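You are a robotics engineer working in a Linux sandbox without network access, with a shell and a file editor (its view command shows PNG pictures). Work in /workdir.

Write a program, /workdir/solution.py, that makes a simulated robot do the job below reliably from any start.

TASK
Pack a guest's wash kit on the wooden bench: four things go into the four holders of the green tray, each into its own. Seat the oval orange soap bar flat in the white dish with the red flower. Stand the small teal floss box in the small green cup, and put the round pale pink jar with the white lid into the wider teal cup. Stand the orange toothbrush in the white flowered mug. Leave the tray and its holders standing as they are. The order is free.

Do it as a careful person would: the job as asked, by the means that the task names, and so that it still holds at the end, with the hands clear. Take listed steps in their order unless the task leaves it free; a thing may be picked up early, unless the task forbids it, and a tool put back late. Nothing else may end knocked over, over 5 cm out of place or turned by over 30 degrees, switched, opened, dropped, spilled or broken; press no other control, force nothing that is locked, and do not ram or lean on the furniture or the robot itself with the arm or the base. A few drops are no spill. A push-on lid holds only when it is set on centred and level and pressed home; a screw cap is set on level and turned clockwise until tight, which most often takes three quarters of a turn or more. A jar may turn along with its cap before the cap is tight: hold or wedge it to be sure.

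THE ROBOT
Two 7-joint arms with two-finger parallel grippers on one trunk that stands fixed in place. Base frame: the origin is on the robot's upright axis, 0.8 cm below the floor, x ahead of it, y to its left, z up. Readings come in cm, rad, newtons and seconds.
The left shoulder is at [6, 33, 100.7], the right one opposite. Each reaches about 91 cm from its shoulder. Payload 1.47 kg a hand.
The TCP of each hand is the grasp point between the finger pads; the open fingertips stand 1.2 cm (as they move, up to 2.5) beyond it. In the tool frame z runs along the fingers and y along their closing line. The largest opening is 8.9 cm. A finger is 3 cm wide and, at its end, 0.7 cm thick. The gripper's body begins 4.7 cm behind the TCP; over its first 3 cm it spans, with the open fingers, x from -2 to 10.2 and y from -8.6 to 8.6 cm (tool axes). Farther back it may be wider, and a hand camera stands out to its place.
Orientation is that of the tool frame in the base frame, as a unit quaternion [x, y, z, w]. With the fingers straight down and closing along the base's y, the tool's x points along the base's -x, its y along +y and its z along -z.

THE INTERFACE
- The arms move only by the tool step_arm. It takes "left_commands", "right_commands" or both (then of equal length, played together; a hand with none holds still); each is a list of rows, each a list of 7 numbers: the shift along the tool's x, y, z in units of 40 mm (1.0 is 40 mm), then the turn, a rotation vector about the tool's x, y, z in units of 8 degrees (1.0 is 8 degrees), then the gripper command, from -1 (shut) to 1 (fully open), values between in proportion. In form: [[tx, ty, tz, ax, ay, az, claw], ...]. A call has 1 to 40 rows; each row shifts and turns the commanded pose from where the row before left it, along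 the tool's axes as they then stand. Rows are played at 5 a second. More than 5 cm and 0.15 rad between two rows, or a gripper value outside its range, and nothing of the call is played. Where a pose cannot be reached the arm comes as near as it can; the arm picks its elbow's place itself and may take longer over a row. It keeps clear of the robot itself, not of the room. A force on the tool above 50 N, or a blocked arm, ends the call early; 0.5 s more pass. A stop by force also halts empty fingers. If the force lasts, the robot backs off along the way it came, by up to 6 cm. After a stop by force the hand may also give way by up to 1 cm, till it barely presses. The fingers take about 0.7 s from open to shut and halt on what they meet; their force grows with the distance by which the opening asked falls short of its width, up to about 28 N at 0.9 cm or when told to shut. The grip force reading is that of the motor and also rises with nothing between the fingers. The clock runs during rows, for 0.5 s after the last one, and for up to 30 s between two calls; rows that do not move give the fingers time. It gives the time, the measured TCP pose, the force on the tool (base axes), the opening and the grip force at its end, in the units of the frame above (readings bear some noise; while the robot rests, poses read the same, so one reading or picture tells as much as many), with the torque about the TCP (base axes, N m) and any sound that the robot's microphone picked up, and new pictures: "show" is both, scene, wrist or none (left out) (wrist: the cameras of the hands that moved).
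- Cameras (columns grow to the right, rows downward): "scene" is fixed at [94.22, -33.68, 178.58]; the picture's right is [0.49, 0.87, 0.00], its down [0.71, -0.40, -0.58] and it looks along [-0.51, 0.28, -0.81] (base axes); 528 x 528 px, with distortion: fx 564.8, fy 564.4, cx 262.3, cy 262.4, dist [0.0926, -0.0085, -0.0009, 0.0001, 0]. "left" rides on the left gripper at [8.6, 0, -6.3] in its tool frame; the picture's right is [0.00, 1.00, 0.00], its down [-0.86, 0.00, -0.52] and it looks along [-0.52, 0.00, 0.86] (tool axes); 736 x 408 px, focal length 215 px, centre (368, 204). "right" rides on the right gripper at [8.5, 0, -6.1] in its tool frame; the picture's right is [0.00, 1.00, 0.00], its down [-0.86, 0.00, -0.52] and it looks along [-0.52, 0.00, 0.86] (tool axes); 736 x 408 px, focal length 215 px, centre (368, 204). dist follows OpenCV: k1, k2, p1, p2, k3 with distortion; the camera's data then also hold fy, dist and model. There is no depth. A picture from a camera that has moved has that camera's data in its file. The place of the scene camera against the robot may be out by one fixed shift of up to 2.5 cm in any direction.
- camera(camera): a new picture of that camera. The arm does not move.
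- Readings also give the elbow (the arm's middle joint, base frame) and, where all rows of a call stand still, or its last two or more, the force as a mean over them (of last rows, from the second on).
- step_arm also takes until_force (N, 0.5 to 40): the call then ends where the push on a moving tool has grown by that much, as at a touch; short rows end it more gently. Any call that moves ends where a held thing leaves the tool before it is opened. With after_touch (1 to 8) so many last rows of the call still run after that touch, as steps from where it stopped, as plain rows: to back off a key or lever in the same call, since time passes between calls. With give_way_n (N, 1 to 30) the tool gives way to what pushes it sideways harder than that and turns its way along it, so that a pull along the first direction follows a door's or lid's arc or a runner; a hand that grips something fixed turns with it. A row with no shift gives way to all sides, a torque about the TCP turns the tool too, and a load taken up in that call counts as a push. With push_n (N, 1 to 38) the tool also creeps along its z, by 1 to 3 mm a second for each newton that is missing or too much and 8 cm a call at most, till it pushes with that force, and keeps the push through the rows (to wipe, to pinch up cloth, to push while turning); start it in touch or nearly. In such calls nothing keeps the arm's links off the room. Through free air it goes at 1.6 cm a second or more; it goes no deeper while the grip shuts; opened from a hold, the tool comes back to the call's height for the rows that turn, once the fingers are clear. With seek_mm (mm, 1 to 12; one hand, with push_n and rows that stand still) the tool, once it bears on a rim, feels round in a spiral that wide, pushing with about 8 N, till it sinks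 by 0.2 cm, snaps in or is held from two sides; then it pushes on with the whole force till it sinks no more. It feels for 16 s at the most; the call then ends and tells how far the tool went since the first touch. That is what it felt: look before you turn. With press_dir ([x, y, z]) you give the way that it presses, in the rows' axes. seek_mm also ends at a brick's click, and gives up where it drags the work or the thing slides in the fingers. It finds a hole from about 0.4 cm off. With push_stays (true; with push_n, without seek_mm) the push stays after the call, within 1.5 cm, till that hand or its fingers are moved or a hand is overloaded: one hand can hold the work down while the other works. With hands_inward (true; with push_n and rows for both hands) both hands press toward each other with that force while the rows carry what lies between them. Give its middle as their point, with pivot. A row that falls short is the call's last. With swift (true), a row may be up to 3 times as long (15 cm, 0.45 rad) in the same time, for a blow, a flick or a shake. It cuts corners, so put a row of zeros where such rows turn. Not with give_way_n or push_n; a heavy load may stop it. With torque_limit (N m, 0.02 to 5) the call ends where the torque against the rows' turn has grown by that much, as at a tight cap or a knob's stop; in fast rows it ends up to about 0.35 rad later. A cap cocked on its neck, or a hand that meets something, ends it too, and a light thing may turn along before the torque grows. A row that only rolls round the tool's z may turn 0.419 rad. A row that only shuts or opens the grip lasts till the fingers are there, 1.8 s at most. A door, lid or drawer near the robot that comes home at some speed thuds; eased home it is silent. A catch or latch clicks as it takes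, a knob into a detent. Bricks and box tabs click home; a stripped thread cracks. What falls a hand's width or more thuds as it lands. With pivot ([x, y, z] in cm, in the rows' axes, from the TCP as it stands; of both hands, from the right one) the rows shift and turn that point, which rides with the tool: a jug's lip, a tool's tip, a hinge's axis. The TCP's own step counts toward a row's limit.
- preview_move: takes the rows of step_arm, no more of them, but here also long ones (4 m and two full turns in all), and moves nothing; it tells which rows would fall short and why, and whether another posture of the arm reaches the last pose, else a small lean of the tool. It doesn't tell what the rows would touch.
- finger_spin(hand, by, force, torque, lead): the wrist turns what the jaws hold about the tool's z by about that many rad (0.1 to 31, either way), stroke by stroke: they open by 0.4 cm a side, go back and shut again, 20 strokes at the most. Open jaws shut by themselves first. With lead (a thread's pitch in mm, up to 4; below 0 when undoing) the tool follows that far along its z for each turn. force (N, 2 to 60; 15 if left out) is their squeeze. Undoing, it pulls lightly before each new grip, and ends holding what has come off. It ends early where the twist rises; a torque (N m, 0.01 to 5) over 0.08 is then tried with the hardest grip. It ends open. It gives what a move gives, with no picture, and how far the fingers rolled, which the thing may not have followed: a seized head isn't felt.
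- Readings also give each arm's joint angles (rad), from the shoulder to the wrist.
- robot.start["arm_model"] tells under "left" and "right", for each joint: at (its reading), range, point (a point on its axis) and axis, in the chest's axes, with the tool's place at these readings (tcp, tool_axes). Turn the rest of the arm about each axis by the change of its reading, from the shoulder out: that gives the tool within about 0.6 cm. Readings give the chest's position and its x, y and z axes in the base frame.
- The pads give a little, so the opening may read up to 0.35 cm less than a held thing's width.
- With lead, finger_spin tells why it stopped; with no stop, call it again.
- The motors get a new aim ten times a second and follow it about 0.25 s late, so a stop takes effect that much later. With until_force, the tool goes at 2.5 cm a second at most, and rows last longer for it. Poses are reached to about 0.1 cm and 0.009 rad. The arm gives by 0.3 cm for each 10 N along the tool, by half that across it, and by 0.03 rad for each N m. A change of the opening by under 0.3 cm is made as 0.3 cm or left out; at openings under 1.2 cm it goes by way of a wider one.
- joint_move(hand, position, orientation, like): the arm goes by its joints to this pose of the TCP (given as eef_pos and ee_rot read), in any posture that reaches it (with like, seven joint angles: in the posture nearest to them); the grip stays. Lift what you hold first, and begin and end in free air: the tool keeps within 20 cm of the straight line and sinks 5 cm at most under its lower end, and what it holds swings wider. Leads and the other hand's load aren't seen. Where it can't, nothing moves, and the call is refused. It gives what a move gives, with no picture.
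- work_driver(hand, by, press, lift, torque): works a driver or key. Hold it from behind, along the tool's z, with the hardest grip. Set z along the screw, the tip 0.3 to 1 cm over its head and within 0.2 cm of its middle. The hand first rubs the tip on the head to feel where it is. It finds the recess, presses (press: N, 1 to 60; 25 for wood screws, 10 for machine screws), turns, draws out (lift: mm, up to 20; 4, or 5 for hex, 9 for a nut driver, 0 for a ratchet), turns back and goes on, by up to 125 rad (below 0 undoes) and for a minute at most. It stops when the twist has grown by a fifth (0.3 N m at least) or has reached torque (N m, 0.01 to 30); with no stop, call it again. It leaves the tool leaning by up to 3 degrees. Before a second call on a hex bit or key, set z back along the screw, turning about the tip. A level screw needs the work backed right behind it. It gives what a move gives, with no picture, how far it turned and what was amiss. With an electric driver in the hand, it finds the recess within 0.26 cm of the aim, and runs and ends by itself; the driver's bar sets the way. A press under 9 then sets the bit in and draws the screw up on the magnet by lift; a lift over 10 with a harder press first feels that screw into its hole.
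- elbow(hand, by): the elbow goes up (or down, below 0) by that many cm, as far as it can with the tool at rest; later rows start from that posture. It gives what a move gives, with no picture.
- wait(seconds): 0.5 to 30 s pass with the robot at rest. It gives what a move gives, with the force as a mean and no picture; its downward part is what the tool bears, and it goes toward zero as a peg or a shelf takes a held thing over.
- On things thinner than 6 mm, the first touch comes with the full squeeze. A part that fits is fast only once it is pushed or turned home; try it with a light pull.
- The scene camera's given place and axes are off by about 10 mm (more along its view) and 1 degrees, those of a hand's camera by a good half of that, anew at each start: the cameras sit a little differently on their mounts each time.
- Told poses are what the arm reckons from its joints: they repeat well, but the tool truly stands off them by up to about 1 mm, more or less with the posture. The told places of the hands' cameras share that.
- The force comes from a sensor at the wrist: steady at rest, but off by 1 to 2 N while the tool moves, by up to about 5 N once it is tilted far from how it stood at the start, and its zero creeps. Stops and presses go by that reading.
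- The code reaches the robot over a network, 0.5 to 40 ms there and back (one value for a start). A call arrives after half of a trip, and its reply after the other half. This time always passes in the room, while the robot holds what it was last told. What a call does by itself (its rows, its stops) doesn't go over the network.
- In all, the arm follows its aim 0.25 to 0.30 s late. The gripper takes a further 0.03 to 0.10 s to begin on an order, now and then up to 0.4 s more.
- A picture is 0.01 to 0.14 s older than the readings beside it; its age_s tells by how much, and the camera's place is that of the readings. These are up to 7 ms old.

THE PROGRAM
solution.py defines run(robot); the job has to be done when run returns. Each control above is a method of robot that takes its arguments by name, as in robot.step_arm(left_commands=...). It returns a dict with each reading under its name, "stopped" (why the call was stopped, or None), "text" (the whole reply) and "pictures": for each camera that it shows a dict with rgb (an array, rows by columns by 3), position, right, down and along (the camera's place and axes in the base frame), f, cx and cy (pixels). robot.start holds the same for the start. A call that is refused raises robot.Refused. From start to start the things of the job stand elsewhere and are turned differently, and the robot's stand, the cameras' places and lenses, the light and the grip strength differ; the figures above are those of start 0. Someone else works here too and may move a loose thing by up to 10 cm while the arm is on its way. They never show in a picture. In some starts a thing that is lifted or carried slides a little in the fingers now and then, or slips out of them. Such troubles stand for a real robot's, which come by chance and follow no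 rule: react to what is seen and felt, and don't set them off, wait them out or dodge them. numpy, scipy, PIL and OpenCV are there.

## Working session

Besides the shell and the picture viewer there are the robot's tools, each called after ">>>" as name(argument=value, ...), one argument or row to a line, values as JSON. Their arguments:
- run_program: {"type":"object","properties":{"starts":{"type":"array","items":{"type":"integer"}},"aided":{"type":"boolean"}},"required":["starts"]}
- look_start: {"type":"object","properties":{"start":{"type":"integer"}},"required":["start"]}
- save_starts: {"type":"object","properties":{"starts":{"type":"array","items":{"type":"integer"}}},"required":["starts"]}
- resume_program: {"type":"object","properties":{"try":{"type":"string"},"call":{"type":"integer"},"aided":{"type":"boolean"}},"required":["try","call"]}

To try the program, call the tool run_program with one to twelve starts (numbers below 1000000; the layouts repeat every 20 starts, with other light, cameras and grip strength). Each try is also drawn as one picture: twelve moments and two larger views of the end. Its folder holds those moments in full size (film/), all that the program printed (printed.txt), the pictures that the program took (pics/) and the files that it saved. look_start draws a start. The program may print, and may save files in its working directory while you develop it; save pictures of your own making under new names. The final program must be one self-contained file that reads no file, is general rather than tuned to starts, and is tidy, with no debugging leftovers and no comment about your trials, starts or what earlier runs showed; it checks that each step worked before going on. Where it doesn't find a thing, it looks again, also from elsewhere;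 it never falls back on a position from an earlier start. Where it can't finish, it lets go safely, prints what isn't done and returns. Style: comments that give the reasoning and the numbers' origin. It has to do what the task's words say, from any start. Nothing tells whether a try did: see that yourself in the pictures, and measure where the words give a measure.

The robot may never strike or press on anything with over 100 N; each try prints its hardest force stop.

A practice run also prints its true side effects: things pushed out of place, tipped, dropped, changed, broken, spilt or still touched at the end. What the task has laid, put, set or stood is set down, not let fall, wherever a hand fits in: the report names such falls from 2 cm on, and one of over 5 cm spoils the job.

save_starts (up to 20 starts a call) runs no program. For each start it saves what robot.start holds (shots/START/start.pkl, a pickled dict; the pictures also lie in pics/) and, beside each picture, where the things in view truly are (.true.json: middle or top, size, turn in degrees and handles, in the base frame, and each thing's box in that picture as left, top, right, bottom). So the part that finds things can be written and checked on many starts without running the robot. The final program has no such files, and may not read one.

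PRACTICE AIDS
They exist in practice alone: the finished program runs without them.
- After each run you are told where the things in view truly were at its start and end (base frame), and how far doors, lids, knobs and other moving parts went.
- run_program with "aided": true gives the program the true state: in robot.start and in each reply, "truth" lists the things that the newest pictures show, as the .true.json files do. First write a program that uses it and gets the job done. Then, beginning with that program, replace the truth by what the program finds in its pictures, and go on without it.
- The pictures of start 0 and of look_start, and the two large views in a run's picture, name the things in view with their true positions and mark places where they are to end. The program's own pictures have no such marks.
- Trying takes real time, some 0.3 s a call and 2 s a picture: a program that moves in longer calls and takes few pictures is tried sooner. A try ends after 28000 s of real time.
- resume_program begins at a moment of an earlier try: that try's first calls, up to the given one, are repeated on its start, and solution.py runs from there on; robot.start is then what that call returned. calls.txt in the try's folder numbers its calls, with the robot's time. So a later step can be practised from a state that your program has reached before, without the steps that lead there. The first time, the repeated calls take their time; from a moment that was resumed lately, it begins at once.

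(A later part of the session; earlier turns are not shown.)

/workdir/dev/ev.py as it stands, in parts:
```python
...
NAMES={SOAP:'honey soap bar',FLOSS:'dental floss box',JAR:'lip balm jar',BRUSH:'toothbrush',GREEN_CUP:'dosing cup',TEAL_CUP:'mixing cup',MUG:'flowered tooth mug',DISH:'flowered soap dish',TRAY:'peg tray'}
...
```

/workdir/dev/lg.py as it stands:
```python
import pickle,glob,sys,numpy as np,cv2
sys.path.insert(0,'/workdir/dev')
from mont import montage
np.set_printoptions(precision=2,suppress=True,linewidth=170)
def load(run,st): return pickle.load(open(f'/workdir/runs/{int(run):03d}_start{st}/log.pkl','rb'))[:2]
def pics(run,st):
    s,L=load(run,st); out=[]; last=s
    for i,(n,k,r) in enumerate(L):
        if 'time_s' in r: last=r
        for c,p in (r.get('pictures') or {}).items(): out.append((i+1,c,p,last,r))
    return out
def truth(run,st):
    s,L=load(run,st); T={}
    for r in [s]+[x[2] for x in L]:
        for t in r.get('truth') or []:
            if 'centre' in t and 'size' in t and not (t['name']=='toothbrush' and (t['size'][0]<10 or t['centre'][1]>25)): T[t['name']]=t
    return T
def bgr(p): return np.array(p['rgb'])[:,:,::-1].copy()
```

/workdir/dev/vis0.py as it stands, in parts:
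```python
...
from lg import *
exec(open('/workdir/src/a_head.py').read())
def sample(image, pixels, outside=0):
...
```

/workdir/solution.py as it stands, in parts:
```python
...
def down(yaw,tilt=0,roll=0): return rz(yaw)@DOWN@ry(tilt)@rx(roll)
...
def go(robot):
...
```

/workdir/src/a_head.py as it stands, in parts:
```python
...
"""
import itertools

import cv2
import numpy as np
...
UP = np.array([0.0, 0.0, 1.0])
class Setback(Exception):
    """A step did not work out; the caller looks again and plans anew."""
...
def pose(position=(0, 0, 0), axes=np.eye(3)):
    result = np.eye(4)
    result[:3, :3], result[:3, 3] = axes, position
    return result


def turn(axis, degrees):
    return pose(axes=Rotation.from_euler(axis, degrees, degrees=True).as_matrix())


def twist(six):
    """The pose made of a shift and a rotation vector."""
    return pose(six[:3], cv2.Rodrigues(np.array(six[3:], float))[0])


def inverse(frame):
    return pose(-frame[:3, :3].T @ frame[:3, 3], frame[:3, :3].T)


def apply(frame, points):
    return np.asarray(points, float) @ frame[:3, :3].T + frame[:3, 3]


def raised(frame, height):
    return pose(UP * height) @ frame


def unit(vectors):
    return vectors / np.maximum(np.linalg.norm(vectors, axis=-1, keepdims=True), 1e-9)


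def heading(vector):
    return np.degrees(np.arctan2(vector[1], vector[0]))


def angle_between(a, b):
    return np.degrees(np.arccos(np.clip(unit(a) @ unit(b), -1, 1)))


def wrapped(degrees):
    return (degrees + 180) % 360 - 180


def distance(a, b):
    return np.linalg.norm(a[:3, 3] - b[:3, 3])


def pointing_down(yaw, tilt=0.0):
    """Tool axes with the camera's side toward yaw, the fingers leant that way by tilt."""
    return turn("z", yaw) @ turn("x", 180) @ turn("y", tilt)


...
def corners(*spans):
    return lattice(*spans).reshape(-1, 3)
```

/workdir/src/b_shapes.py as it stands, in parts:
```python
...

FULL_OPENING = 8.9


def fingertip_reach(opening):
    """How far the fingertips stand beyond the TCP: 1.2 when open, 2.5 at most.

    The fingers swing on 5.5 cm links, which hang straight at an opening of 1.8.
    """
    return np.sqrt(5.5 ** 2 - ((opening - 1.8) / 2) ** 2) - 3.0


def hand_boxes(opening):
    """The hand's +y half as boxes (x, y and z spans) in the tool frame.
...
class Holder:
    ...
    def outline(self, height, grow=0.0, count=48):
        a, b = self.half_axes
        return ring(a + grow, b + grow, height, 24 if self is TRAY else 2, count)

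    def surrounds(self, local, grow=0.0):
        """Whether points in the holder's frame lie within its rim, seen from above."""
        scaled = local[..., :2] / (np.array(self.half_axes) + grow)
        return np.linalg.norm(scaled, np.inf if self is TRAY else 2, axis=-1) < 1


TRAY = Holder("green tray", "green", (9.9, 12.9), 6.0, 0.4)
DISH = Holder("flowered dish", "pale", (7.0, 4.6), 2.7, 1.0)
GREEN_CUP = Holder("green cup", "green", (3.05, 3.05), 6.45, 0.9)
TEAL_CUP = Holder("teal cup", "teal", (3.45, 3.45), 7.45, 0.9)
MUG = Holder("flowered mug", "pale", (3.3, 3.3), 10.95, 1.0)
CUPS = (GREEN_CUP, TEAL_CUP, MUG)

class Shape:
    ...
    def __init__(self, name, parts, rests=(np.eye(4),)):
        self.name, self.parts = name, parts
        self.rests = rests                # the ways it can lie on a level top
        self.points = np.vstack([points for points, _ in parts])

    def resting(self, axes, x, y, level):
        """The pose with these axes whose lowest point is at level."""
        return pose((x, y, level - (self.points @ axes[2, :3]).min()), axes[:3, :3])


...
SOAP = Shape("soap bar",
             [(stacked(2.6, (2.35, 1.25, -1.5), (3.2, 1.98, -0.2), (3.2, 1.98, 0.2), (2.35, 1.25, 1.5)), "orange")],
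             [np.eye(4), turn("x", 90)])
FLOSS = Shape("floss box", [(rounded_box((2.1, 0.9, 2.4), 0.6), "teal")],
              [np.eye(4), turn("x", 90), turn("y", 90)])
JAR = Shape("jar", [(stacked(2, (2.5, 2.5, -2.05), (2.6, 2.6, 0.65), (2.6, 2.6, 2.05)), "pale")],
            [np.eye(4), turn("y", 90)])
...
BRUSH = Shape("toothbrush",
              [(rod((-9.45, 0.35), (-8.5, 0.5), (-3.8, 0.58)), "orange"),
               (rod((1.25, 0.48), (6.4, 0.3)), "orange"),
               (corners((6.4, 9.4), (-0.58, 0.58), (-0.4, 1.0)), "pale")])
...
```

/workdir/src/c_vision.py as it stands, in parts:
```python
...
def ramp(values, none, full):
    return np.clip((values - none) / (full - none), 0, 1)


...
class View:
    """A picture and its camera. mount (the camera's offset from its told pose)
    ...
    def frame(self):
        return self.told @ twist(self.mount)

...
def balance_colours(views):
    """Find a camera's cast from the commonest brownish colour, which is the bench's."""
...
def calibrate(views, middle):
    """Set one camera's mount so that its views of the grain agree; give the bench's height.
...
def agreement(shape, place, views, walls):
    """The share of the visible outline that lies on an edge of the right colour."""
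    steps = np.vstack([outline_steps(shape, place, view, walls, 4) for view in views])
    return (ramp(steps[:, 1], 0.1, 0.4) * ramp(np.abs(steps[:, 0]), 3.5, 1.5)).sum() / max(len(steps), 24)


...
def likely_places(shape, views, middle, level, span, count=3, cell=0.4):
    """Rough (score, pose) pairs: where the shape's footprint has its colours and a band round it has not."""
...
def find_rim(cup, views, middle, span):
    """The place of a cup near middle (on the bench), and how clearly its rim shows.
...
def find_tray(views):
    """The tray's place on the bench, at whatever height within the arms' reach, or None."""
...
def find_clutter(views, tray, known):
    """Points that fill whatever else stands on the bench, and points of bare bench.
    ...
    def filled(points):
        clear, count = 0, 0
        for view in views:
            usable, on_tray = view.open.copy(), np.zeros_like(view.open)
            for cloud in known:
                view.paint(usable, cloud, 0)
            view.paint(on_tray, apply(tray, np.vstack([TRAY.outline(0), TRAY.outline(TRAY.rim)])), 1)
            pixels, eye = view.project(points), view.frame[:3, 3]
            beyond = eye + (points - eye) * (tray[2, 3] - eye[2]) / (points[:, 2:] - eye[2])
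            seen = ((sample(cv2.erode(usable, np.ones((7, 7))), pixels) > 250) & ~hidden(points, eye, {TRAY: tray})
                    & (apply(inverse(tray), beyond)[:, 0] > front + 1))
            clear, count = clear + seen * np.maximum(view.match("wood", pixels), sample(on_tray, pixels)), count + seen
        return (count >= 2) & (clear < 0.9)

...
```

View /workdir/view/a.png

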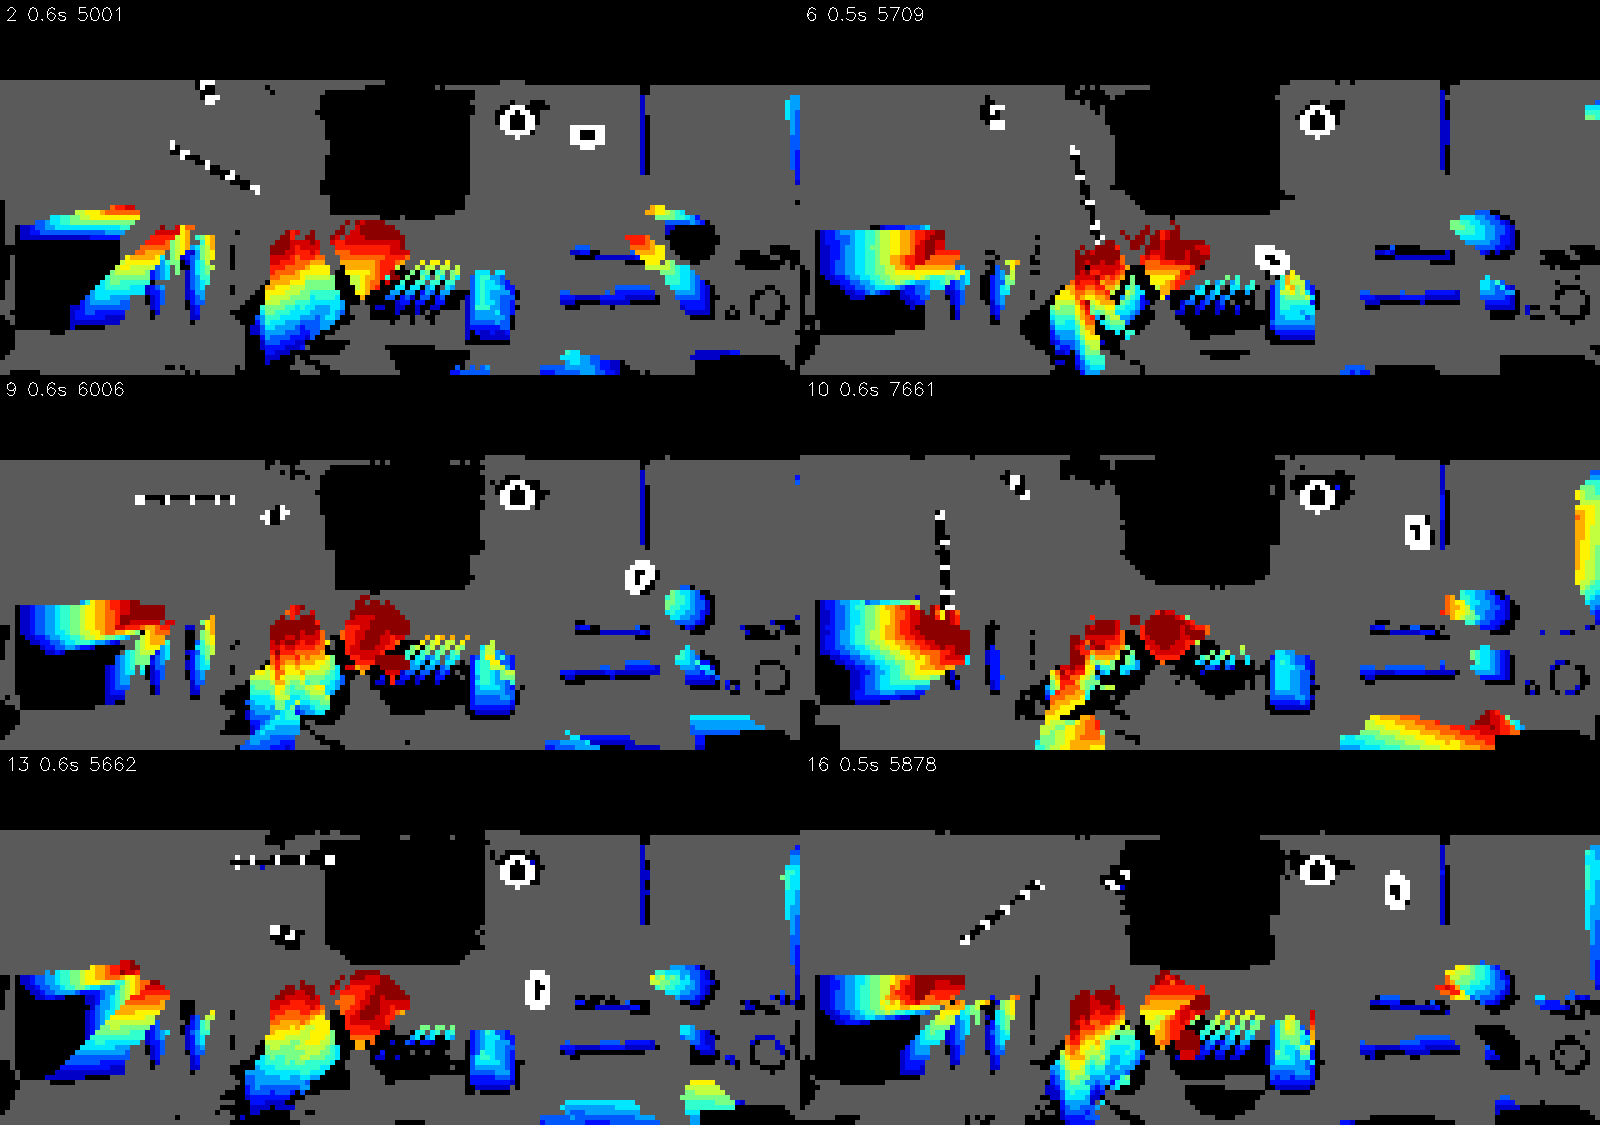

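```bash
cd /workdir && sed -i 's/(count >= 2) & (clear < 0.9)/(count >= 3) \& (clear < np.minimum(0.25 * count, 1.5))/' src/c_vision.py && cat > src/d_arm.py <<'E'


# ---------------------------------------------------------------- the arms

ROW_TIME = 0.2
ROW_TURN = 7.5          # degrees in a row; the robot refuses more than 8.6
STRETCH = (22, 64.5)    # shoulder to wrist: folded, and just short of straight (29.8 + 35.1)


def tool_at(station):
    """The tool's pose at a station: x, y, z, lean about x and y, yaw."""
    return twist([*station[:3], *np.radians(station[3:5]), 0]) @ pointing_down(station[5])


def spaced(stations, step, degrees):
    """Stations along a path, no farther apart than step and degrees."""
    legs = np.diff(stations, axis=0)
    lengths = np.maximum(np.linalg.norm(legs[:, :3], axis=1) / step,
                         (np.linalg.norm(legs[:, 3:5], axis=1) + np.abs(legs[:, 5])) / degrees)
    run = np.append(0, np.cumsum(lengths + 1e-6))
    at = np.linspace(0, run[-1], int(run[-1]) + 2)
    return np.column_stack([np.interp(at, run, column) for column in np.transpose(stations)])


class Arm:
    def __init__(self, robot, side):
        self.robot, self.side, self.readings = robot, side, robot.start
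        self.sign = 1 if side == "left" else -1
        self.shoulder = np.array([6, 33 * self.sign, 100.7])
        self.mount, self.cast = np.zeros(6), np.zeros(2)
        self.claw = 1.0
        self.load = None        # the shape in the fingers and its pose in the tool frame

    @property
    def tool(self):
        axes = Rotation.from_quat(self.readings[self.side + "_ee_rot"]).as_matrix()
        return pose(self.readings[self.side + "_eef_pos"], axes)

    @property
    def opening(self):
        return self.readings[self.side + "_gripper_width"]

    def station(self, tool):
        """The inverse of tool_at. The last joint is mid-range with the camera turned
        away from the shoulder, so yaw is counted from there and never crosses its stop."""
        lean = unit(np.cross(-UP, tool[:3, 2])) * angle_between(-UP, tool[:3, 2])
        yaw = heading(Rotation.from_rotvec(-lean, degrees=True).apply(tool[:3, 0]))
        outward = heading(tool[:3, 3] - self.shoulder)
        return np.array([*tool[:3, 3], *lean[:2], outward + wrapped(yaw - outward)])

    def wrist(self, tool):
        """The wrist joint: by the arm's model 24.7 cm behind the TCP and 7.6 off its axis."""
        along = tool[:3, 2]
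        out = tool[:3, 3] - 24.7 * along - self.shoulder
        return self.shoulder + out - 7.6 * unit(out - along * (out @ along))

    def stretch(self, tool):
        return np.linalg.norm(self.wrist(tool) - self.shoulder)

    def strain(self, tool):
        """How awkward a pose is: about 1 near a limit of the arm, infinite beyond it."""
        stretch, station = self.stretch(tool), self.station(tool)
        lean = np.linalg.norm(station[3:5])
        roll = abs(station[5] - heading(self.wrist(tool) - self.shoulder))
        if not STRETCH[0] < stretch < STRETCH[1] or roll > 160 or lean > 80:
            return np.inf
        return (2 * ramp(stretch, 60, STRETCH[1]) ** 2 + 2 * ramp(stretch, 32, STRETCH[0]) ** 2
                + (roll / 140) ** 2 + (lean / 70) ** 2)

    def within_reach(self, tool):
        """The pose shifted level, toward or from the shoulder, till the arm reaches it."""
        for _ in range(80):
            stretch = self.stretch(tool)
            if STRETCH[0] < stretch < STRETCH[1]:
                break
            outward = unit((tool[:3, 3] - self.shoulder) * (1, 1, 0))
            tool = pose(outward * (0.5 if stretch <= STRETCH[0] else -0.5)) @ tool
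        return tool

    def commands(self, stations):
        poses = [self.tool] + [tool_at(station) for station in stations]
        steps = [inverse(before) @ after for before, after in zip(poses, poses[1:])]
        rows = [[*step[:3, 3] / 4, *Rotation.from_matrix(step[:3, :3]).as_rotvec(degrees=True) / 8, self.claw]
                for step in steps]
        return {self.side + "_commands": np.array(rows).tolist()}

    def can_pass(self, tools):
        """Ask the robot, which knows its joints and its own body, about a way through these poses."""
        stations = spaced([self.station(tool) for tool in [self.tool, *tools]], np.inf, np.inf)[:0].tolist()
        for before, after in zip([self.tool, *tools], tools):
            stations += list(np.linspace(self.station(before), self.station(after), 6)[1:])
        try:
            reply = self.robot.preview_move(**self.commands(stations))
        except self.robot.Refused:
            return False
        return "would fall short: row" not in reply["text"]

    def play(self, stations, **options):
        """Run through stations, a row each. Gives whether a force ended the motion."""
        for first in range(0, len(stations), 40):
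            self.readings = self.robot.step_arm(**self.commands(stations[first:first + 40]), **options)
            stopped = self.readings["stopped"]
            # The thinnest hold, on the brush's neck, reads 0.8 cm.
            if self.load and (self.opening < 0.3 or "left the tool" in (stopped or "")):
                self.load = None
                raise Setback("it slipped from the fingers")
            if stopped:
                return True
        return False

    def move(self, tools, speed=15):
        """Go through free air by way of these poses, at so many cm a second."""
        stations = spaced([self.station(tool) for tool in [self.tool, *tools]], speed * ROW_TIME, ROW_TURN)
        # Averaging over three rows eases the start and the stop; one more row lets the arm settle.
        stations = ndimage.uniform_filter1d(np.pad(stations, ((0, 2), (0, 0)), "edge"), 3, axis=0, mode="nearest")
        if self.play(stations):
            raise Setback("the arm met something on its way")

    def feel(self, tool, speed, force=2.0):
        """Go straight toward a pose till something pushes back. Gives whether it did."""
        stations = spaced([self.station(self.tool), self.station(tool)], speed * ROW_TIME, ROW_TURN)
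        return self.play(stations[1:], until_force=force)

    def set_opening(self, width):
        self.claw, self.load = min(2 * width / FULL_OPENING - 1, 1.0), None
        self.readings = self.robot.step_arm(**{self.side + "_commands": [[0] * 6 + [float(self.claw)]]})

    def view(self):
        picture = self.robot.camera(camera=self.side)["pictures"][self.side]
        return View(picture, self.mount, self.cast, self.tool, self.opening)

    def vantage(self, target, height, yaw=0, tilt=15):
        """A pose that shows target to the camera from that height above it; yaw counts
        from straight out. Tilt and place give way as little as the arm's reach demands."""
        options = []
        for leaning in range(-5, 61, 5):
            axes = pointing_down(heading(target - self.shoulder) + yaw, leaning)
            # The middle of what the fingers leave free lies 22 degrees off the tool's axis.
            sight = (axes @ turn("y", -22))[:3, 2]
            wanted = pose(target + sight * height / sight[2]) @ axes @ pose(-CAMERA)
            tool = self.within_reach(wanted)
            options.append((abs(leaning - tilt) / 10 + distance(tool, wanted) / 2 + self.strain(tool), tool))
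        return cheapest(options)[1]
E
python - <<'E'
s=open('/workdir/src/d_arm.py').read()
s=s.replace('''        stations = spaced([self.station(tool) for tool in [self.tool, *tools]], np.inf, np.inf)[:0].tolist()
        for before, after in zip([self.tool, *tools], tools):
            stations += list(np.linspace(self.station(before), self.station(after), 6)[1:])
''','''        stations = np.vstack([np.linspace(self.station(before), self.station(after), 6)[1:]
                              for before, after in zip([self.tool, *tools], tools)])
''')
open('/workdir/src/d_arm.py','w').write(s)
s=open('/workdir/src/a_head.py').read()
s=s.replace('''def pointing_down''','''def cheapest(options):
    """The option, a tuple that begins with its cost, that costs least."""
    return min(options, key=lambda option: option[0])


def pointing_down''').replace('import itertools\n','import itertools\nfrom collections import namedtuple\n')
open('/workdir/src/a_head.py','w').write(s)
s=open('/workdir/src/b_shapes.py').read()
s=s.replace('FULL_OPENING = 8.9\n','FULL_OPENING = 8.9\nCAMERA = np.array([8.6, 0.0, -6.3])      # in the tool frame, near enough for aiming\n')
s=s.replace('''        return np.linalg.norm(scaled, np.inf if self is TRAY else 2, axis=-1) < 1
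''','''        return np.linalg.norm(scaled, np.inf if self is TRAY else 2, axis=-1) < 1

    def wall(self):
        """Points on its wall, closer round it than a finger is thick."""
        count = int(8 * sum(self.half_axes))
        return np.vstack([self.outline(height, 0, count) for height in np.arange(self.rim, 1, -1.5)])
''')
s=s.replace('CUPS = (GREEN','BARE_SPOT = Holder("bench", "wood", (0, 0), 0.0, 0.0)       # where a thing is set down to be gripped anew\nCUPS = (GREEN')
s=s.replace('''        self.points = np.vstack([points for points, _ in parts])
''','''        self.points = np.vstack([points for points, _ in parts])
        self.box = np.column_stack([self.points.min(0), self.points.max(0)])
        self.filling = corners(*[np.linspace(low, high, int(high - low) + 2) for low, high in self.box])
''')
open('/workdir/src/b_shapes.py','w').write(s)
E
cat > src/e_plan.py <<'E'


# ---------------------------------------------------------------- planning

class Obstacles:
    """Points to keep clear of, and the bench's top under them."""

    def __init__(self, points, level):
        self.points, self.level = points, level

    def box_gaps(self, frame, boxes):
        """The room round each box and its mirror image in y; below 0 where it is run into."""
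        local = apply(inverse(frame), self.points)
        local[:, 1] = np.abs(local[:, 1])
        local = local[((local > boxes.min((0, 2)) - 3) & (local < boxes.max((0, 2)) + 3)).all(1)]
        beyond = np.abs(local[:, None] - boxes.mean(2)) - np.ptp(boxes, axis=2) / 2
        return (np.linalg.norm(beyond.clip(0), axis=2) + np.minimum(beyond.max(2), 0)).min(0, initial=3)

    def heights(self, frame, boxes):
        """How far above the bench each box and its mirror image end."""
        up = np.array([frame[2, 0], -abs(frame[2, 1]), frame[2, 2]])
        return frame[2, 3] + (boxes * up[:, None]).min(2).sum(1) - self.level

    def gaps(self, arm, tool, opening):
        """The room round each part of the hand, and round the wrist joint (6.5 cm in radius)."""
        boxes, wrist = hand_boxes(opening), arm.wrist(tool)
        at_wrist = np.linalg.norm(self.points - wrist, axis=1).min(initial=wrist[2] - self.level) - 6.5
        return np.append(np.minimum(self.box_gaps(tool, boxes), self.heights(tool, boxes)), at_wrist)

    def altitude(self, arm, tool):
        """The height over the bench of the lowest point of the hand and its load."""
        lowest = self.heights(tool, hand_boxes(arm.opening)).min()
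        if arm.load:
            lowest = min(lowest, apply(tool @ arm.load[1], arm.load[0].points)[:, 2].min() - self.level)
        return lowest

    def room(self, arm, tool):
        gaps = self.gaps(arm, tool, arm.opening)
        if arm.load:
            gaps = np.append(gaps, self.box_gaps(tool @ arm.load[1], arm.load[0].box[None]))
        return gaps.min()

    def route(self, arm, goal, via=None):
        """Poses that lead up, across and down to goal, as low as leaves 2 cm of room."""
        ends = [arm.station(arm.tool), arm.station(goal)]
        if via is not None:
            ends.insert(1, np.array([*via[:2], *ends[1][2:]]))
        path = [tool_at(station) for station in spaced(ends, 3, 15)]
        enough = min(2, self.room(arm, arm.tool), self.room(arm, goal)) - 0.1
        options = []
        for rise in range(0, 16, 2):
            altitude = max(self.altitude(arm, arm.tool), self.altitude(arm, goal)) + rise
            tools = [arm.within_reach(raised(tool, altitude - self.altitude(arm, tool))) for tool in path]
            options.append((enough - min(self.room(arm, tool) for tool in tools), tools))
            if options[-1][0] <= 0:
                break
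        return cheapest(options)[1] + [goal]


# tool is the tool's pose in the thing's frame; width is the thing's between the pads.
Grip = namedtuple("Grip", "cost tool width")
# The thing's poses in its holder's frame: above the rim, and set down.
Seat = namedtuple("Seat", "cost entry home")
Plan = namedtuple("Plan", "cost arm grip source seat")


def grip_at(cost, end, yaw, tilt, width):
    """The grip that has the middle of the fingers' ends at this point of the thing."""
    return Grip(cost, pose(end) @ pointing_down(yaw, tilt) @ pose(-UP * fingertip_reach(width)), width)


def packing_grips(shape):
    """Grips that leave the fingers room in the shape's holder."""
    tilts = np.array([0, 8, -8, 15, -15, 22, -22, 30, -30, 38, 45, 52])
    if shape is JAR:
        # The fingers don't fit between jar and cup. Held by the lid's top, it gets deepest.
        return [grip_at(abs(t) / 8, (0, 0, 1.25), 0, t, 5.2) for t in tilts[np.abs(tilts) <= 30]]
    if shape is FLOSS:
        # Across its thickness and near its top, the fingers just fit into the cup with it.
        return [grip_at(abs(t) / 6, (0, 0, 1.15), 0, t, 1.8) for t in tilts[np.abs(tilts) <= 15]]
    dips = 1.5 * np.abs(np.sin(np.radians(tilts)))       # of a leaning finger's lower corner
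    if shape is SOAP:
        # The pads reach past its widest line. End to end it is held less surely.
        return [grip_at(cost + abs(t) / 30, (0, 0, max(-0.55, dip - 1.1)), yaw, t, width)
                for t, dip in zip(tilts, dips) for cost, yaw, width in ((0, 0, 3.9), (1.5, 90, 6.4))]
    # The brush is held by its neck (x 2.5 to 6.4), which stays above the mug's rim. A hand that
    # leans over the head has less far to turn, but must keep off the bristles, 1.4 cm up.
    grips = []
    for (t, dip), way in itertools.product(zip(tilts, dips), (1, -1)):
        x = 5.95 - 1.4 * np.tan(np.radians(max(t * way, 0))) - 1.5 * np.cos(np.radians(t))
        grips.append(grip_at((t / 35) ** 2, (x, 0, dip - 0.45), 90 + 90 * way, t, 0.8))
    return grips


def righting_grips(shape):
    """Grips for a thing on its side: the hand leans 30 degrees one way and 60 the other."""
    grips = []
    for yaw, tilt in itertools.product((0, 90), (-30, 60)):
        sine, cosine = np.sin(np.radians(tilt)), np.cos(np.radians(tilt))
        under = turn("z", yaw)[:3, 0] * np.sign(sine)
        depth, width = np.abs(turn("z", yaw)[:2, :2]) @ shape.box[:2, 1]
        end = under * min(depth - 0.15 - 1.5 * cosine, 0.8 * abs(sine)) + UP * (0.5 - 0.8 * cosine)
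        grips.append(grip_at(2, end, yaw, tilt, 2 * width))
    return grips


def likenesses(shape, place):
    """The poses in which the shape looks the same."""
    if shape is BRUSH:      # its stem is round, so any side of it may count as the top
        along = place[:3, 0]
        side = unit(np.cross(UP, along))
        return [pose(place[:3, 3], np.column_stack([along, side, np.cross(along, side)]))]
    if shape is JAR:
        return [place @ turn("z", yaw) for yaw in range(0, 360, 15)]
    return [place] + [place @ turn(axis, 180) for axis in "xyz"]


def seats(shape, holder):
    entry = max(holder.rim, 0 if holder is BARE_SPOT else TRAY.rim) + 2
    if holder is DISH:      # the dish's flat is long enough for the soap only about lengthwise
        yaws = [(abs(off) / 10, end + off) for end in (0, 180) for off in (0, 15, -15)]
    else:
        yaws = [(0, yaw) for yaw in range(0, 360, 15)]
    if holder is not MUG:
        return [Seat(cost, shape.resting(turn("z", yaw), 0, 0, entry), shape.resting(turn("z", yaw), 0, 0, holder.floor))
                for cost, yaw in yaws]
    # The brush goes in head up, leaning by 18 degrees, which leaves 1 cm between it and the mug
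    # at the floor and at the rim. So it has little way to tip when it is let go.
    leaning = turn("y", -72) @ pose((9.45, 0, 0))
    return [Seat(cost, turn("z", yaw) @ pose((0, 0, entry)) @ leaning,
                 turn("z", yaw) @ pose((-1.5, 0, holder.floor + 0.1)) @ leaning) for cost, yaw in yaws]


def lowest_tool(holder, site, home, grip):
    """The tool's pose at letting go: the thing at home, or the fingertips on the teal cup's rim."""
    tool = site @ home @ grip.tool
    if holder is TEAL_CUP:
        tips = apply(tool, corners((-1.5, 1.5), [0], [fingertip_reach(grip.width)]))
        tool = raised(tool, site[2, 3] + holder.rim - tips[:, 2].min())
    return tool


def backed_off(tool, level):
    """The pose drawn back along the fingers till their tips are about at level."""
    return tool @ pose(-UP * max((level - tool[2, 3]) / max(-tool[2, 2], 0.4) + 2.5, 3))


SPARE = 1.6         # the fingers come down this much wider than the thing
HOVER = 7.0         # fingertips at this height pass over any of the four things


def plan_transfer(arms, shape, place, holder, site, fixed, clutter):
    """The easiest way to take a thing from its place to a holder's site, or None.

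    Nothing may be run into among the fixed obstacles. The clutter's bulk is only an upper bound.
    """
    def effort(arm, opening, tool, *others):
        cost = max(arm.strain(each) for each in (tool, *others))
        if cost == np.inf:
            return cost
        gaps = fixed.gaps(arm, tool, opening)
        if gaps.min() < -0.15:
            return np.inf
        return cost + 3 * (ramp(gaps, 1.5, 0) ** 2).sum() + 4 * (ramp(clutter.gaps(arm, tool, opening), 1.5, -1) ** 2).sum()

    def pick_way(source, grip):
        tool = source @ grip.tool
        return tool, backed_off(tool, fixed.level + HOVER), raised(tool, 3)

    def place_way(seat, grip):
        return lowest_tool(holder, site, seat.home, grip), site @ seat.entry @ grip.tool

    plans = []
    grips = packing_grips(shape) + (righting_grips(shape) if holder is BARE_SPOT and shape is not BRUSH else [])
    for arm, grip in itertools.product(arms, grips):
        picks = [(effort(arm, grip.width + SPARE, *pick_way(source, grip)), source) for source in likenesses(shape, place)]
        if cheapest(picks)[0] < np.inf:
            drops = [(seat.cost + effort(arm, grip.width + 0.5, *place_way(seat, grip)), seat) for seat in seats(shape, holder)]
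            plans += [Plan(grip.cost + there + here, arm, grip, source, seat)
                      for there, source in picks for here, seat in drops if there + here < np.inf]
    for _ in range(min(len(plans), 25)):
        best = cheapest(plans)
        (pick, hover, lifted), (low, entry) = pick_way(best.source, best.grip), place_way(best.seat, best.grip)
        if best.arm.can_pass([hover, pick, lifted, entry, low]):
            return best
        # Plans much like a refused one are likely to be refused too.
        plans = [plan._replace(cost=plan.cost + 0.5 * (plan.grip is best.grip)) for plan in plans if plan is not best]
    return None
E
cat > dev/build.py <<'E'
import sys,glob
parts=sorted(glob.glob('/workdir/src/?_*.py'))
s=''.join(open(p).read() for p in parts)
if len(sys.argv)>1: s+=open(f'/workdir/dev/{sys.argv[1]}.py').read()
open('/workdir/solution.py','w').write(s); print(len(s.splitlines()),'lines')
E
sed -i "s#^for f in ('a_head','b_shapes','c_vision'): exec.*#for f in sorted(glob.glob('/workdir/src/?_*.py')): exec(compile(open(f).read(),f,'exec'))#" dev/ev.py
cd dev && python - <<'E'
from lg import *
T=truth(4,0); 
import numpy as np
from scipy.spatial.transform import Rotation as R
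t=T['peg tray']; print(t)
for n in ('dosing cup','mixing cup','flowered tooth mug','flowered soap dish','lip balm jar'): print(n,R.from_euler('z',-(t['yaw']+90),degrees=True).apply(np.array(T[n]['centre'])-t['centre']),T[n]['size'],T[n]['yaw'])
E
```

```text
{'name': 'peg tray', 'centre': [57.1, -3.1, 89.8], 'size': [26.0, 20.0, 6.0], 'yaw': -96.0, 'tilt': 0, 'foot_top_z': [86.8, 92.8]}
dosing cup [-5.44 -7.51  0.4 ] [6.4, 6.1, 6.0] -96.0
mixing cup [5.22 5.78 0.9 ] [7.2, 6.8, 7.0] -96.0
flowered tooth mug [ 4.51 -7.47  2.7 ] [7.4, 7.0, 10.5] -96.0
flowered soap dish [-4.54  4.95 -1.4 ] [9.2, 13.6, 2.3] -6.0
lip balm jar [ 5.22  5.78 -0.2 ] [5.2, 5.2, 3.7] -96.0
```

```bash
cd /workdir && cat > src/f_task.py <<'E'


# ---------------------------------------------------------------- the job

FOUND = 0.62        # share of an outline that must be confirmed; look-alikes reach about half
ATTEMPTS = 8


def tilt_of(shape, place):
    """The angle between the upright and the shape's axis that should be upright."""
    angle = angle_between(place[:3, 0 if shape is BRUSH else 2], UP)
    return angle if shape is BRUSH else min(angle, 180 - angle)


class Packer:
    def __init__(self, robot):
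        self.robot = robot
        self.arms = [Arm(robot, "left"), Arm(robot, "right")]
        self.sites = {}         # holder: its pose on the bench
        self.places = {}        # thing: where it was last known to be
        self.packed = set()
        self.views, self.sightings = [], []     # what the clutter is worked out from
        self.clutter = self.bare = np.zeros((0, 3))

    @property
    def level(self):
        return self.sites[TRAY][2, 3]

    # ------------------------------------------------------------ getting about

    def fixed_points(self, but=None):
        return np.vstack([apply(site, holder.wall()) for holder, site in self.sites.items()]
                         + [apply(place, shape.filling) for shape, place in self.places.items() if shape is not but])

    def travel(self, arm, goal, via=None):
        points = np.vstack([self.fixed_points(arm.load and arm.load[0]), self.clutter])
        arm.move(Obstacles(points, self.level).route(arm, goal, via), 12 if arm.load else 20)

    def park(self, arm):
        """Put a hand well above the bench on its own side, out of the other's way."""
        rest = pose((35, 48 * arm.sign, self.level + 28)) @ pointing_down(0, 25)
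        if distance(arm.tool, rest) > 2:
            self.travel(arm, rest)

    def make_way_for(self, arm):
        for other in self.arms:
            if other is not arm:
                self.park(other)

    def arms_by_distance(self, point):
        return sorted(self.arms, key=lambda arm: np.linalg.norm(point - arm.shoulder))

    def look(self, arm, target, height, yaw=0, tilt=15):
        """A view of target from at least that height; higher if the hand lacks room there."""
        obstacles = Obstacles(np.vstack([self.fixed_points(), self.clutter]), self.level)
        for more in range(0, 16, 2):
            tool = arm.vantage(target, height + more, yaw, tilt)
            if obstacles.room(arm, tool) > 2.5:
                break
        self.make_way_for(arm)
        self.travel(arm, tool)
        return arm.view()

    # ------------------------------------------------------------ surveying

    def survey(self):
        pictures = self.robot.start["pictures"]
        views = [View(pictures["scene"])] + [View(pictures[arm.side], tool=arm.tool, opening=arm.opening)
                                             for arm in self.arms]
        tray = find_tray(views)
        for tilt in (20, 45):
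            if tray is None:        # look ahead, from the height at which the hands are known to be free
                for arm in self.arms:
                    arm.move([pose((40, 22 * arm.sign, arm.tool[2, 3])) @ pointing_down(0, tilt)])
                tray = find_tray(views[:1] + [arm.view() for arm in self.arms])
        if tray is None:
            raise Setback("the tray is nowhere to be seen")
        self.sites[TRAY] = tray

        self.views, levels, overviews = [], [], []
        for arm in self.arms:
            # The wood beside the tray is seen with the hand turned and tilted in several
            # ways, which tells the camera's shift and turn apart from the bench's height.
            beside = tray[:3, 3] + (2, 27 * arm.sign, 0)
            views = [self.look(arm, beside + (x, y * arm.sign, 0), 30, yaw * arm.sign, tilt)
                     for x, y, yaw, tilt in ((0, 22, 0, 20), (0, 6, -70, 15), (8, 0, 0, 45), (3, 10, 0, 0),
                                             (0, -6, 70, 15), (-2, -24, 0, 20))]
            balance_colours(views)
            levels.append(calibrate(views, beside))
            self.views += views
            overviews.append(views[-1])
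        self.sites[TRAY] = raised(tray, np.mean(levels) - tray[2, 3])
        self.measure_holders(overviews)
        for shape in HOLDER_OF:
            score, place = self.search(shape, self.views, tray[:3, 3] + (8, 0, 0), (30, 70))
            if score > FOUND / 2:
                self.note(shape, place)
        self.map_clutter()

    def measure_holders(self, views):
        rough = likely_places(TRAY_SHAPE, views, self.sites[TRAY][:3, 3], self.level, (30, 30), 1, 1.0)[0][1]
        tray = raised(fit(TRAY_SHAPE, rough, views, {}, ON_A_TOP, (20, 20, 12, 12, 8, 5, 5)), -TRAY.rim / 2)
        rough = likely_places(DISH_SHAPE, views, tray[:3, 3], self.level + TRAY.floor, (12, 14), 1)[0][1]
        dish = fit(DISH_SHAPE, rough, views, {TRAY: tray}, ON_A_TOP)
        rims = {cup: find_rim(cup, views, tray[:3, 3], 10) for cup in CUPS}
        self.sites = {TRAY: tray, DISH: raised(dish, self.level - dish[2, 3]), **{cup: rims[cup][0] for cup in CUPS}}

    def note(self, shape, place):
        self.places[shape] = place
        self.sightings.append(apply(place, shape.points))

    def map_clutter(self):
        self.clutter, self.bare = find_clutter(self.views, self.sites[TRAY], self.sightings)

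    # ------------------------------------------------------------ finding the things

    def holder_at(self, point):
        for holder in (*CUPS, DISH, TRAY):
            if holder.surrounds(apply(inverse(self.sites[holder]), point)):
                return holder
        return BARE_SPOT

    def search(self, shape, views, middle, span):
        """The shape's best place near middle, and the share of its outline that confirms it."""
        found = []
        for _, rough in likely_places(shape, views, middle, self.level, span):
            place = fit(shape, raised(rough, self.holder_at(rough[:3, 3]).floor), views, self.sites, ON_A_TOP)
            score = agreement(shape, place, views, self.sites)
            # Some ways of lying look much alike from above; the usual one has the benefit of doubt.
            found.append((0.08 * (place[2, 2] < 0.5) - score, score, place))
        return cheapest(found)[1:]

    def inspect(self, shape, point):
        """Look closely round a point of the bench, from two sides. Gives the shape's place or None."""
        for _ in range(2):
            point = np.array([*point[:2], self.level])
            arm = self.arms_by_distance(point)[0]
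            aside = 6 * unit(np.cross(UP, point - arm.shoulder)) * arm.sign
            views = [self.look(arm, point + aside, 24), self.look(arm, point - aside, 24)]
            self.views = self.views[:12] + self.views[12:][-8:] + views
            score, place = self.search(shape, views, point, (24, 30))
            if score < FOUND * 0.7:
                return None
            if np.linalg.norm(place[:2, 3] - point[:2]) < 8:
                break
            point = place[:3, 3]
        return place if score > FOUND else None

    def locate(self, shape):
        """Find a thing: where it was last known to be, else anywhere along the bench."""
        spots = [self.places.pop(shape)[:3, 3]] if shape in self.places else []
        sweep = apply(self.sites[TRAY], corners((0, 18), (-50, -25, 0, 25, 50), [0]))
        spots += sorted(sweep, key=lambda spot: np.linalg.norm(spot - spots[0]) if spots else 0)
        for spot in spots:
            place = self.inspect(shape, spot)
            if place is not None:
                self.note(shape, place)
                return place
        return None

    def is_seated(self, shape, arm):
        """Look into the shape's holder: does it stand on its floor, the right way up?"""
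        holder = HOLDER_OF[shape]
        site = self.sites[holder]
        aside = unit(np.cross(UP, site[:3, 3] - arm.shoulder)) * (7 if shape is BRUSH else 3) * arm.sign
        views = [self.look(arm, site[:3, 3] + way * aside, holder.rim + 20, 0, 22) for way in (-1, 1)]
        if shape is BRUSH:      # at rest it spans the mug from floor to rim, at 27 degrees
            guesses = [site @ turn("z", yaw) @ pose((-2.3, 0, holder.floor)) @ turn("y", -63) @ pose((9.45, 0, 0))
                       for yaw in range(0, 360, 15)]
        else:
            guesses = [site @ shape.resting(turn("z", yaw), 0, 0, holder.floor) for yaw in range(0, 180, 30)]
        fits = [fit(shape, guess, views, self.sites, ANY_WAY) for guess in guesses]
        score, place = cheapest([(-agreement(shape, place, views, self.sites), place) for place in fits])
        points = apply(place, shape.points)
        foot = points[points[:, 2].argmin()]
        if -score > FOUND * 0.8:
            self.note(shape, place)
        return (-score > FOUND * 0.8 and self.holder_at(place[:3, 3]) is holder
                and foot[2] < self.level + holder.floor + 1.2 and tilt_of(shape, place) < (35 if shape is BRUSH else 15))

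    # ------------------------------------------------------------ moving a thing

    def bare_spots(self, shape, near):
        """A few roomy spots of the bench, those nearest to a point first."""
        spots = self.bare[::7]
        room = cKDTree(np.vstack([self.fixed_points(shape), self.clutter])).query(spots)[0]
        # Far enough from the bench's edge, nearly all of the 113 square cm within 6 cm is bare.
        inland = cKDTree(self.bare).query_ball_point(spots, 6, return_length=True) > 100
        cost = np.where(inland, np.linalg.norm(spots - near, axis=1) + 4 * (11 - room).clip(0), np.inf)
        for _ in range(4):
            spot = spots[cost.argmin()]
            yield pose(spot)
            cost[np.linalg.norm(spots - spot, axis=1) < 10] = np.inf

    def transfer(self, shape, place):
        """Take a thing to its holder or, if no one grip serves for that, to a better place."""
        self.map_clutter()
        fixed, clutter = Obstacles(self.fixed_points(shape), self.level), Obstacles(self.clutter, self.level)
        home = HOLDER_OF[shape]
        stops = ((BARE_SPOT, spot) for spot in self.bare_spots(shape, self.sites[home][:3, 3]))
        for holder, site in itertools.chain([(home, self.sites[home])], stops):
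            plan = plan_transfer(self.arms, shape, place, holder, site, fixed, clutter)
            if plan:
                self.pick_up(shape, plan)
                self.set_down(shape, plan, holder, site)
                return plan.arm if holder is home else None
        raise Setback("no grip reaches it")

    def pick_up(self, shape, plan):
        arm, grip = plan.arm, plan.grip
        self.make_way_for(arm)
        arm.set_opening(grip.width + SPARE)
        self.travel(arm, backed_off(plan.source @ grip.tool, self.level + HOVER))

        views = [arm.view()]
        place = fit(shape, plan.source, views, self.sites, ON_A_TOP)
        if agreement(shape, place, views, self.sites) < FOUND * 0.8 or distance(place, plan.source) > 1:
            raise Setback("it is no longer where it was seen")
        tool = place @ grip.tool
        arm.move([backed_off(tool, self.level + HOVER)])
        if arm.feel(tool @ pose(-UP), 2.5, 3.0) or arm.feel(tool, 1.0):
            blocked = distance(arm.tool, tool) > 0.4
            arm.move([arm.tool @ pose(-UP * 0.1)])
            if blocked:
                raise Setback("the fingers met something on their way down")

        arm.set_opening(0)
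        # The pads give by up to 0.35 cm.
        if not -0.5 < arm.opening - grip.width < 0.45:
            raise Setback("the fingers did not close on it as planned")
        arm.load = shape, inverse(arm.tool) @ place
        arm.move([raised(arm.tool, 3)], 8)

    def measure_load(self, arm, view):
        """Find how the load sits. Between flat pads it can only slide and turn in their plane."""
        shape, held = arm.load
        axes = arm.tool[:3, :3]
        freedoms = np.vstack([axes[:, [0, 2, 1]] * (1, 1, 0), axes[:, [0, 2, 1]] * (0, 0, 1)])
        place = fit(shape, arm.tool @ held, [view], {}, freedoms)
        return place

    def set_down(self, shape, plan, holder, site):
        arm, grip, seat = plan.arm, plan.grip, plan.seat
        # Come in over the tray's nearest side, so that the load never hangs over another holder.
        tray = self.sites[TRAY]
        here, there = apply(inverse(tray), [arm.tool[:3, 3], (site @ seat.entry @ grip.tool)[:3, 3]])
        outside = holder is not BARE_SPOT and abs(here[1]) > TRAY.half_axes[1]
        gate = apply(tray, (there[0], np.sign(here[1]) * (TRAY.half_axes[1] + 2), 0)) if outside else None
        self.travel(arm, site @ seat.entry @ grip.tool, gate)

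        view = arm.view()
        self.measure_load(arm, view)
        grip = grip._replace(tool=inverse(arm.load[1]))
        entry, low = site @ seat.entry @ grip.tool, lowest_tool(holder, site, seat.home, grip)
        down = unit(low[:3, 3] - entry[:3, 3])
        arm.move([entry])
        touched = arm.feel(pose(-1.2 * down) @ low, 2.5, 3.0) or arm.feel(pose(0.8 * down) @ low, 0.7, 1.5)
        if not touched or distance(arm.tool, low) > 1.0:
            raise Setback("it did not go home in its holder")
        self.places[shape] = arm.tool @ arm.load[1]
        arm.set_opening(arm.opening + (1.6 if shape is BRUSH else 0.5))
        arm.move([backed_off(arm.tool, self.level + max(holder.rim + 2, HOVER)) @ pose(-UP * 3 * (shape is BRUSH))], 6)

    def back_away(self):
        """After a setback: lift a load clear, or open the fingers and draw them back."""
        for arm in self.arms:
            if not arm.load and arm.tool[2, 3] < self.level + 14:
                if arm.claw == -1:
                    arm.set_opening(arm.opening + 1)
                arm.move([arm.within_reach(backed_off(arm.tool, self.level + HOVER))], 8)

    def pack(self, shape):
        for _ in range(ATTEMPTS):
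            try:
                place = self.locate(shape)
                if place is None:
                    print(f"The {shape.name} is nowhere to be seen.")
                    return
                arm = self.transfer(shape, place)
                if arm and self.is_seated(shape, arm):
                    self.packed.add(shape)
                    return
            except Setback as setback:
                print(f"The {shape.name}: {setback}.")
                self.back_away()


def run(robot):
    packer = Packer(robot)
    packer.survey()
    for shape in HOLDER_OF:
        packer.pack(shape)
    for arm in packer.arms:
        packer.park(arm)
    print("Not packed:", [shape.name for shape in HOLDER_OF if shape not in packer.packed])
E
cat > dev/plan_ev.py <<'E'
from ev import *
import json
class Fake:
    class Refused(Exception): pass
    def __init__(s,st): s.start=st
    def preview_move(s,**k): return {'text':''}
def layout(i):
    T={}
    for c in ('scene','left','right'):
        for t in json.load(open(f'/workdir/shots/{i}/pics/000_{c}.true.json'))['things']:
            if 'centre' in t and not (t['name']=='toothbrush' and (t['size'][0]<10 or t['centre'][1]>25)): T[t['name']]=t
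    P=Packer(Fake(pickle.load(open(f'/workdir/shots/{i}/start.pkl','rb'))))
    J=T['lip balm jar']; z=J['foot_top_z'][0]; tray=pose([*J['centre'][:2],z])@turn('z',J['yaw']+90)@pose([6.1,-23,0])
    P.sites={TRAY:tray,GREEN_CUP:tray@pose([-5.45,-7.5,0]),TEAL_CUP:tray@pose([5.4,6,0]),MUG:tray@pose([4.5,-7.5,0]),DISH:tray@pose([-4.5,5,0])@turn('z',90)}
    P.places={sh:sh.resting(turn('z',T[NAMES[sh]]['yaw']),*T[NAMES[sh]]['centre'][:2],z) for sh in HOLDER_OF}
    return P
def desc(p,holder,site):
    if p is None: return 'NONE'
    a=p.arm; o=f'{a.side[0]} {p.cost:.1f} w{p.grip.width:.1f}'
    for t in (p.source@p.grip.tool,site@p.seat.home@p.grip.tool):
        s=a.station(t); o+=f' ({s[5]-heading(t[:3,3]-a.shoulder):.0f},{np.degrees(np.arcsin(t[2,0])):.0f},{a.stretch(t):.0f})'
    return o
if __name__=='__main__':
  for i in range(20):
    P=layout(i); o=f'{i}'; t=time.time()
    for sh,h in HOLDER_OF.items():
        p=plan_transfer(P.arms,sh,P.places[sh],h,P.sites[h],Obstacles(P.fixed_points(sh),P.level),Obstacles(P.clutter,P.level))
        o+=' | '+desc(p,h,P.sites[h])
        if p: P.places[sh]=P.sites[h]@p.seat.home
    print(o,f'{time.time()-t:.0f}s')
E
cd dev && python plan_ev.py
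```

```text
0 | l 3.5 w5.2 (-6,0,44) (7,0,60) | l 1.9 w6.4 (61,0,43) (27,0,51) | r 2.9 w1.8 (-61,0,44) (12,0,46) | r 4.8 w0.8 (40,-15,47) (2,57,36) 1s
1 | l 2.8 w5.2 (5,0,40) (5,0,54) | l 1.7 w6.4 (-15,0,34) (25,0,45) | r 3.0 w1.8 (-31,0,61) (9,0,50) | r 5.2 w0.8 (36,15,40) (105,-57,55) 1s
2 | l 4.9 w5.2 (6,15,44) (19,15,60) | l 1.7 w6.4 (-5,0,54) (23,0,57) | r 4.0 w1.8 (22,0,48) (19,0,61) | r 5.3 w0.8 (-112,-15,58) (7,57,52) 1s
3 | l 3.6 w5.2 (7,8,42) (21,8,57) | l 3.7 w6.4 (52,15,60) (26,15,45) | r 2.8 w1.8 (5,0,58) (14,0,53) | r 5.2 w0.8 (-33,8,36) (109,-64,56) 1s
4 | l 2.8 w5.2 (-3,0,41) (-5,0,57) | l 1.7 w6.4 (6,0,46) (31,0,48) | l 2.8 w1.8 (-31,0,58) (-3,0,55) | l 5.3 w0.8 (-30,15,59) (-115,-57,57) 1s
5 | l 2.8 w5.2 (6,0,42) (5,0,57) | l 1.8 w6.4 (-36,0,53) (25,0,48) | r 2.8 w1.8 (-28,0,51) (9,0,48) | r 5.3 w0.8 (-117,-15,39) (-0,57,38) 1s
6 | l 3.7 w5.2 (5,8,43) (19,8,58) | l 7.3 w6.4 (-9,30,62) (23,30,40) | r 2.8 w1.8 (5,0,42) (13,0,52) | r 5.4 w0.8 (3,8,58) (-42,80,44) 1s
7 | l 2.8 w5.2 (7,0,40) (7,0,55) | l 2.1 w6.4 (-39,0,56) (27,0,46) | r 2.8 w1.8 (28,0,56) (15,0,54) | r 5.1 w0.8 (98,-15,39) (4,57,44) 1s
8 | l 2.8 w5.2 (-5,0,40) (-6,0,55) | l 4.6 w3.9 (-10,8,60) (-61,8,45) | r 2.9 w1.8 (48,0,37) (12,0,48) | r 4.7 w0.8 (-2,-15,54) (2,57,38) 1s
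9 | l 2.8 w5.2 (-6,0,38) (-6,0,53) | l 1.9 w6.4 (46,0,54) (30,0,44) | r 3.1 w1.8 (-83,0,44) (12,0,48) | r 5.1 w0.8 (93,-15,39) (2,57,38) 1s
10 | r 2.8 w5.2 (-7,0,58) (-4,0,50) | l 2.2 w6.4 (87,0,30) (43,0,33) | r 4.8 w1.8 (47,0,22) (-2,0,34) | r 5.1 w0.8 (24,-15,46) (51,57,31) 1s
11 | l 2.8 w5.2 (4,0,43) (4,0,58) | l 1.7 w6.4 (-13,0,51) (23,0,48) | r 2.8 w1.8 (35,0,52) (12,0,54) | r 4.8 w0.8 (-22,-8,58) (2,64,43) 1s
12 | l 2.8 w5.2 (6,0,41) (6,0,56) | l 1.7 w6.4 (-8,0,58) (25,0,47) | r 3.4 w1.8 (-110,0,59) (15,0,56) | r 4.8 w0.8 (-2,-8,58) (4,64,45) 1s
13 | l 2.8 w5.2 (-4,0,35) (-4,0,51) | l 2.2 w6.4 (-90,0,56) (32,0,42) | r 2.9 w1.8 (59,0,55) (15,0,50) | r 5.1 w0.8 (-96,-15,39) (4,57,40) 1s
14 | l 2.8 w5.2 (-7,0,33) (-5,0,49) | l 1.8 w6.4 (-11,0,54) (31,0,40) | r 3.0 w1.8 (-71,0,47) (8,0,46) | r 5.0 w0.8 (32,-8,59) (-1,64,34) 1s
15 | l 3.8 w5.2 (-5,8,43) (22,8,58) | l 5.4 w6.4 (47,15,64) (27,15,47) | r 3.3 w1.8 (-101,0,57) (16,0,51) | r 4.8 w0.8 (22,-8,54) (5,64,40) 1s
16 | l 2.8 w5.2 (-4,0,41) (-5,0,57) | l 2.1 w6.4 (83,0,43) (30,0,48) | r 3.4 w1.8 (-75,0,46) (15,0,49) | r 5.2 w0.8 (-49,8,43) (-101,-64,56) 1s
17 | l 3.7 w5.2 (5,8,43) (18,8,58) | l 2.2 w6.4 (83,0,59) (22,0,52) | r 3.0 w1.8 (64,0,58) (10,0,50) | r 5.1 w0.8 (98,-15,34) (0,57,39) 1s
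18 | l 2.8 w5.2 (-6,0,40) (-7,0,56) | l 1.8 w6.4 (46,0,35) (29,0,47) | r 2.8 w1.8 (16,0,41) (14,0,49) | r 5.1 w0.8 (-28,15,43) (-102,-57,56) 1s
19 | l 3.0 w5.2 (6,0,44) (5,0,59) | l 1.9 w6.4 (-54,0,56) (24,0,50) | r 2.9 w1.8 (-57,0,42) (14,0,54) | r 5.2 w0.8 (20,8,58) (-12,80,42) 1s
```

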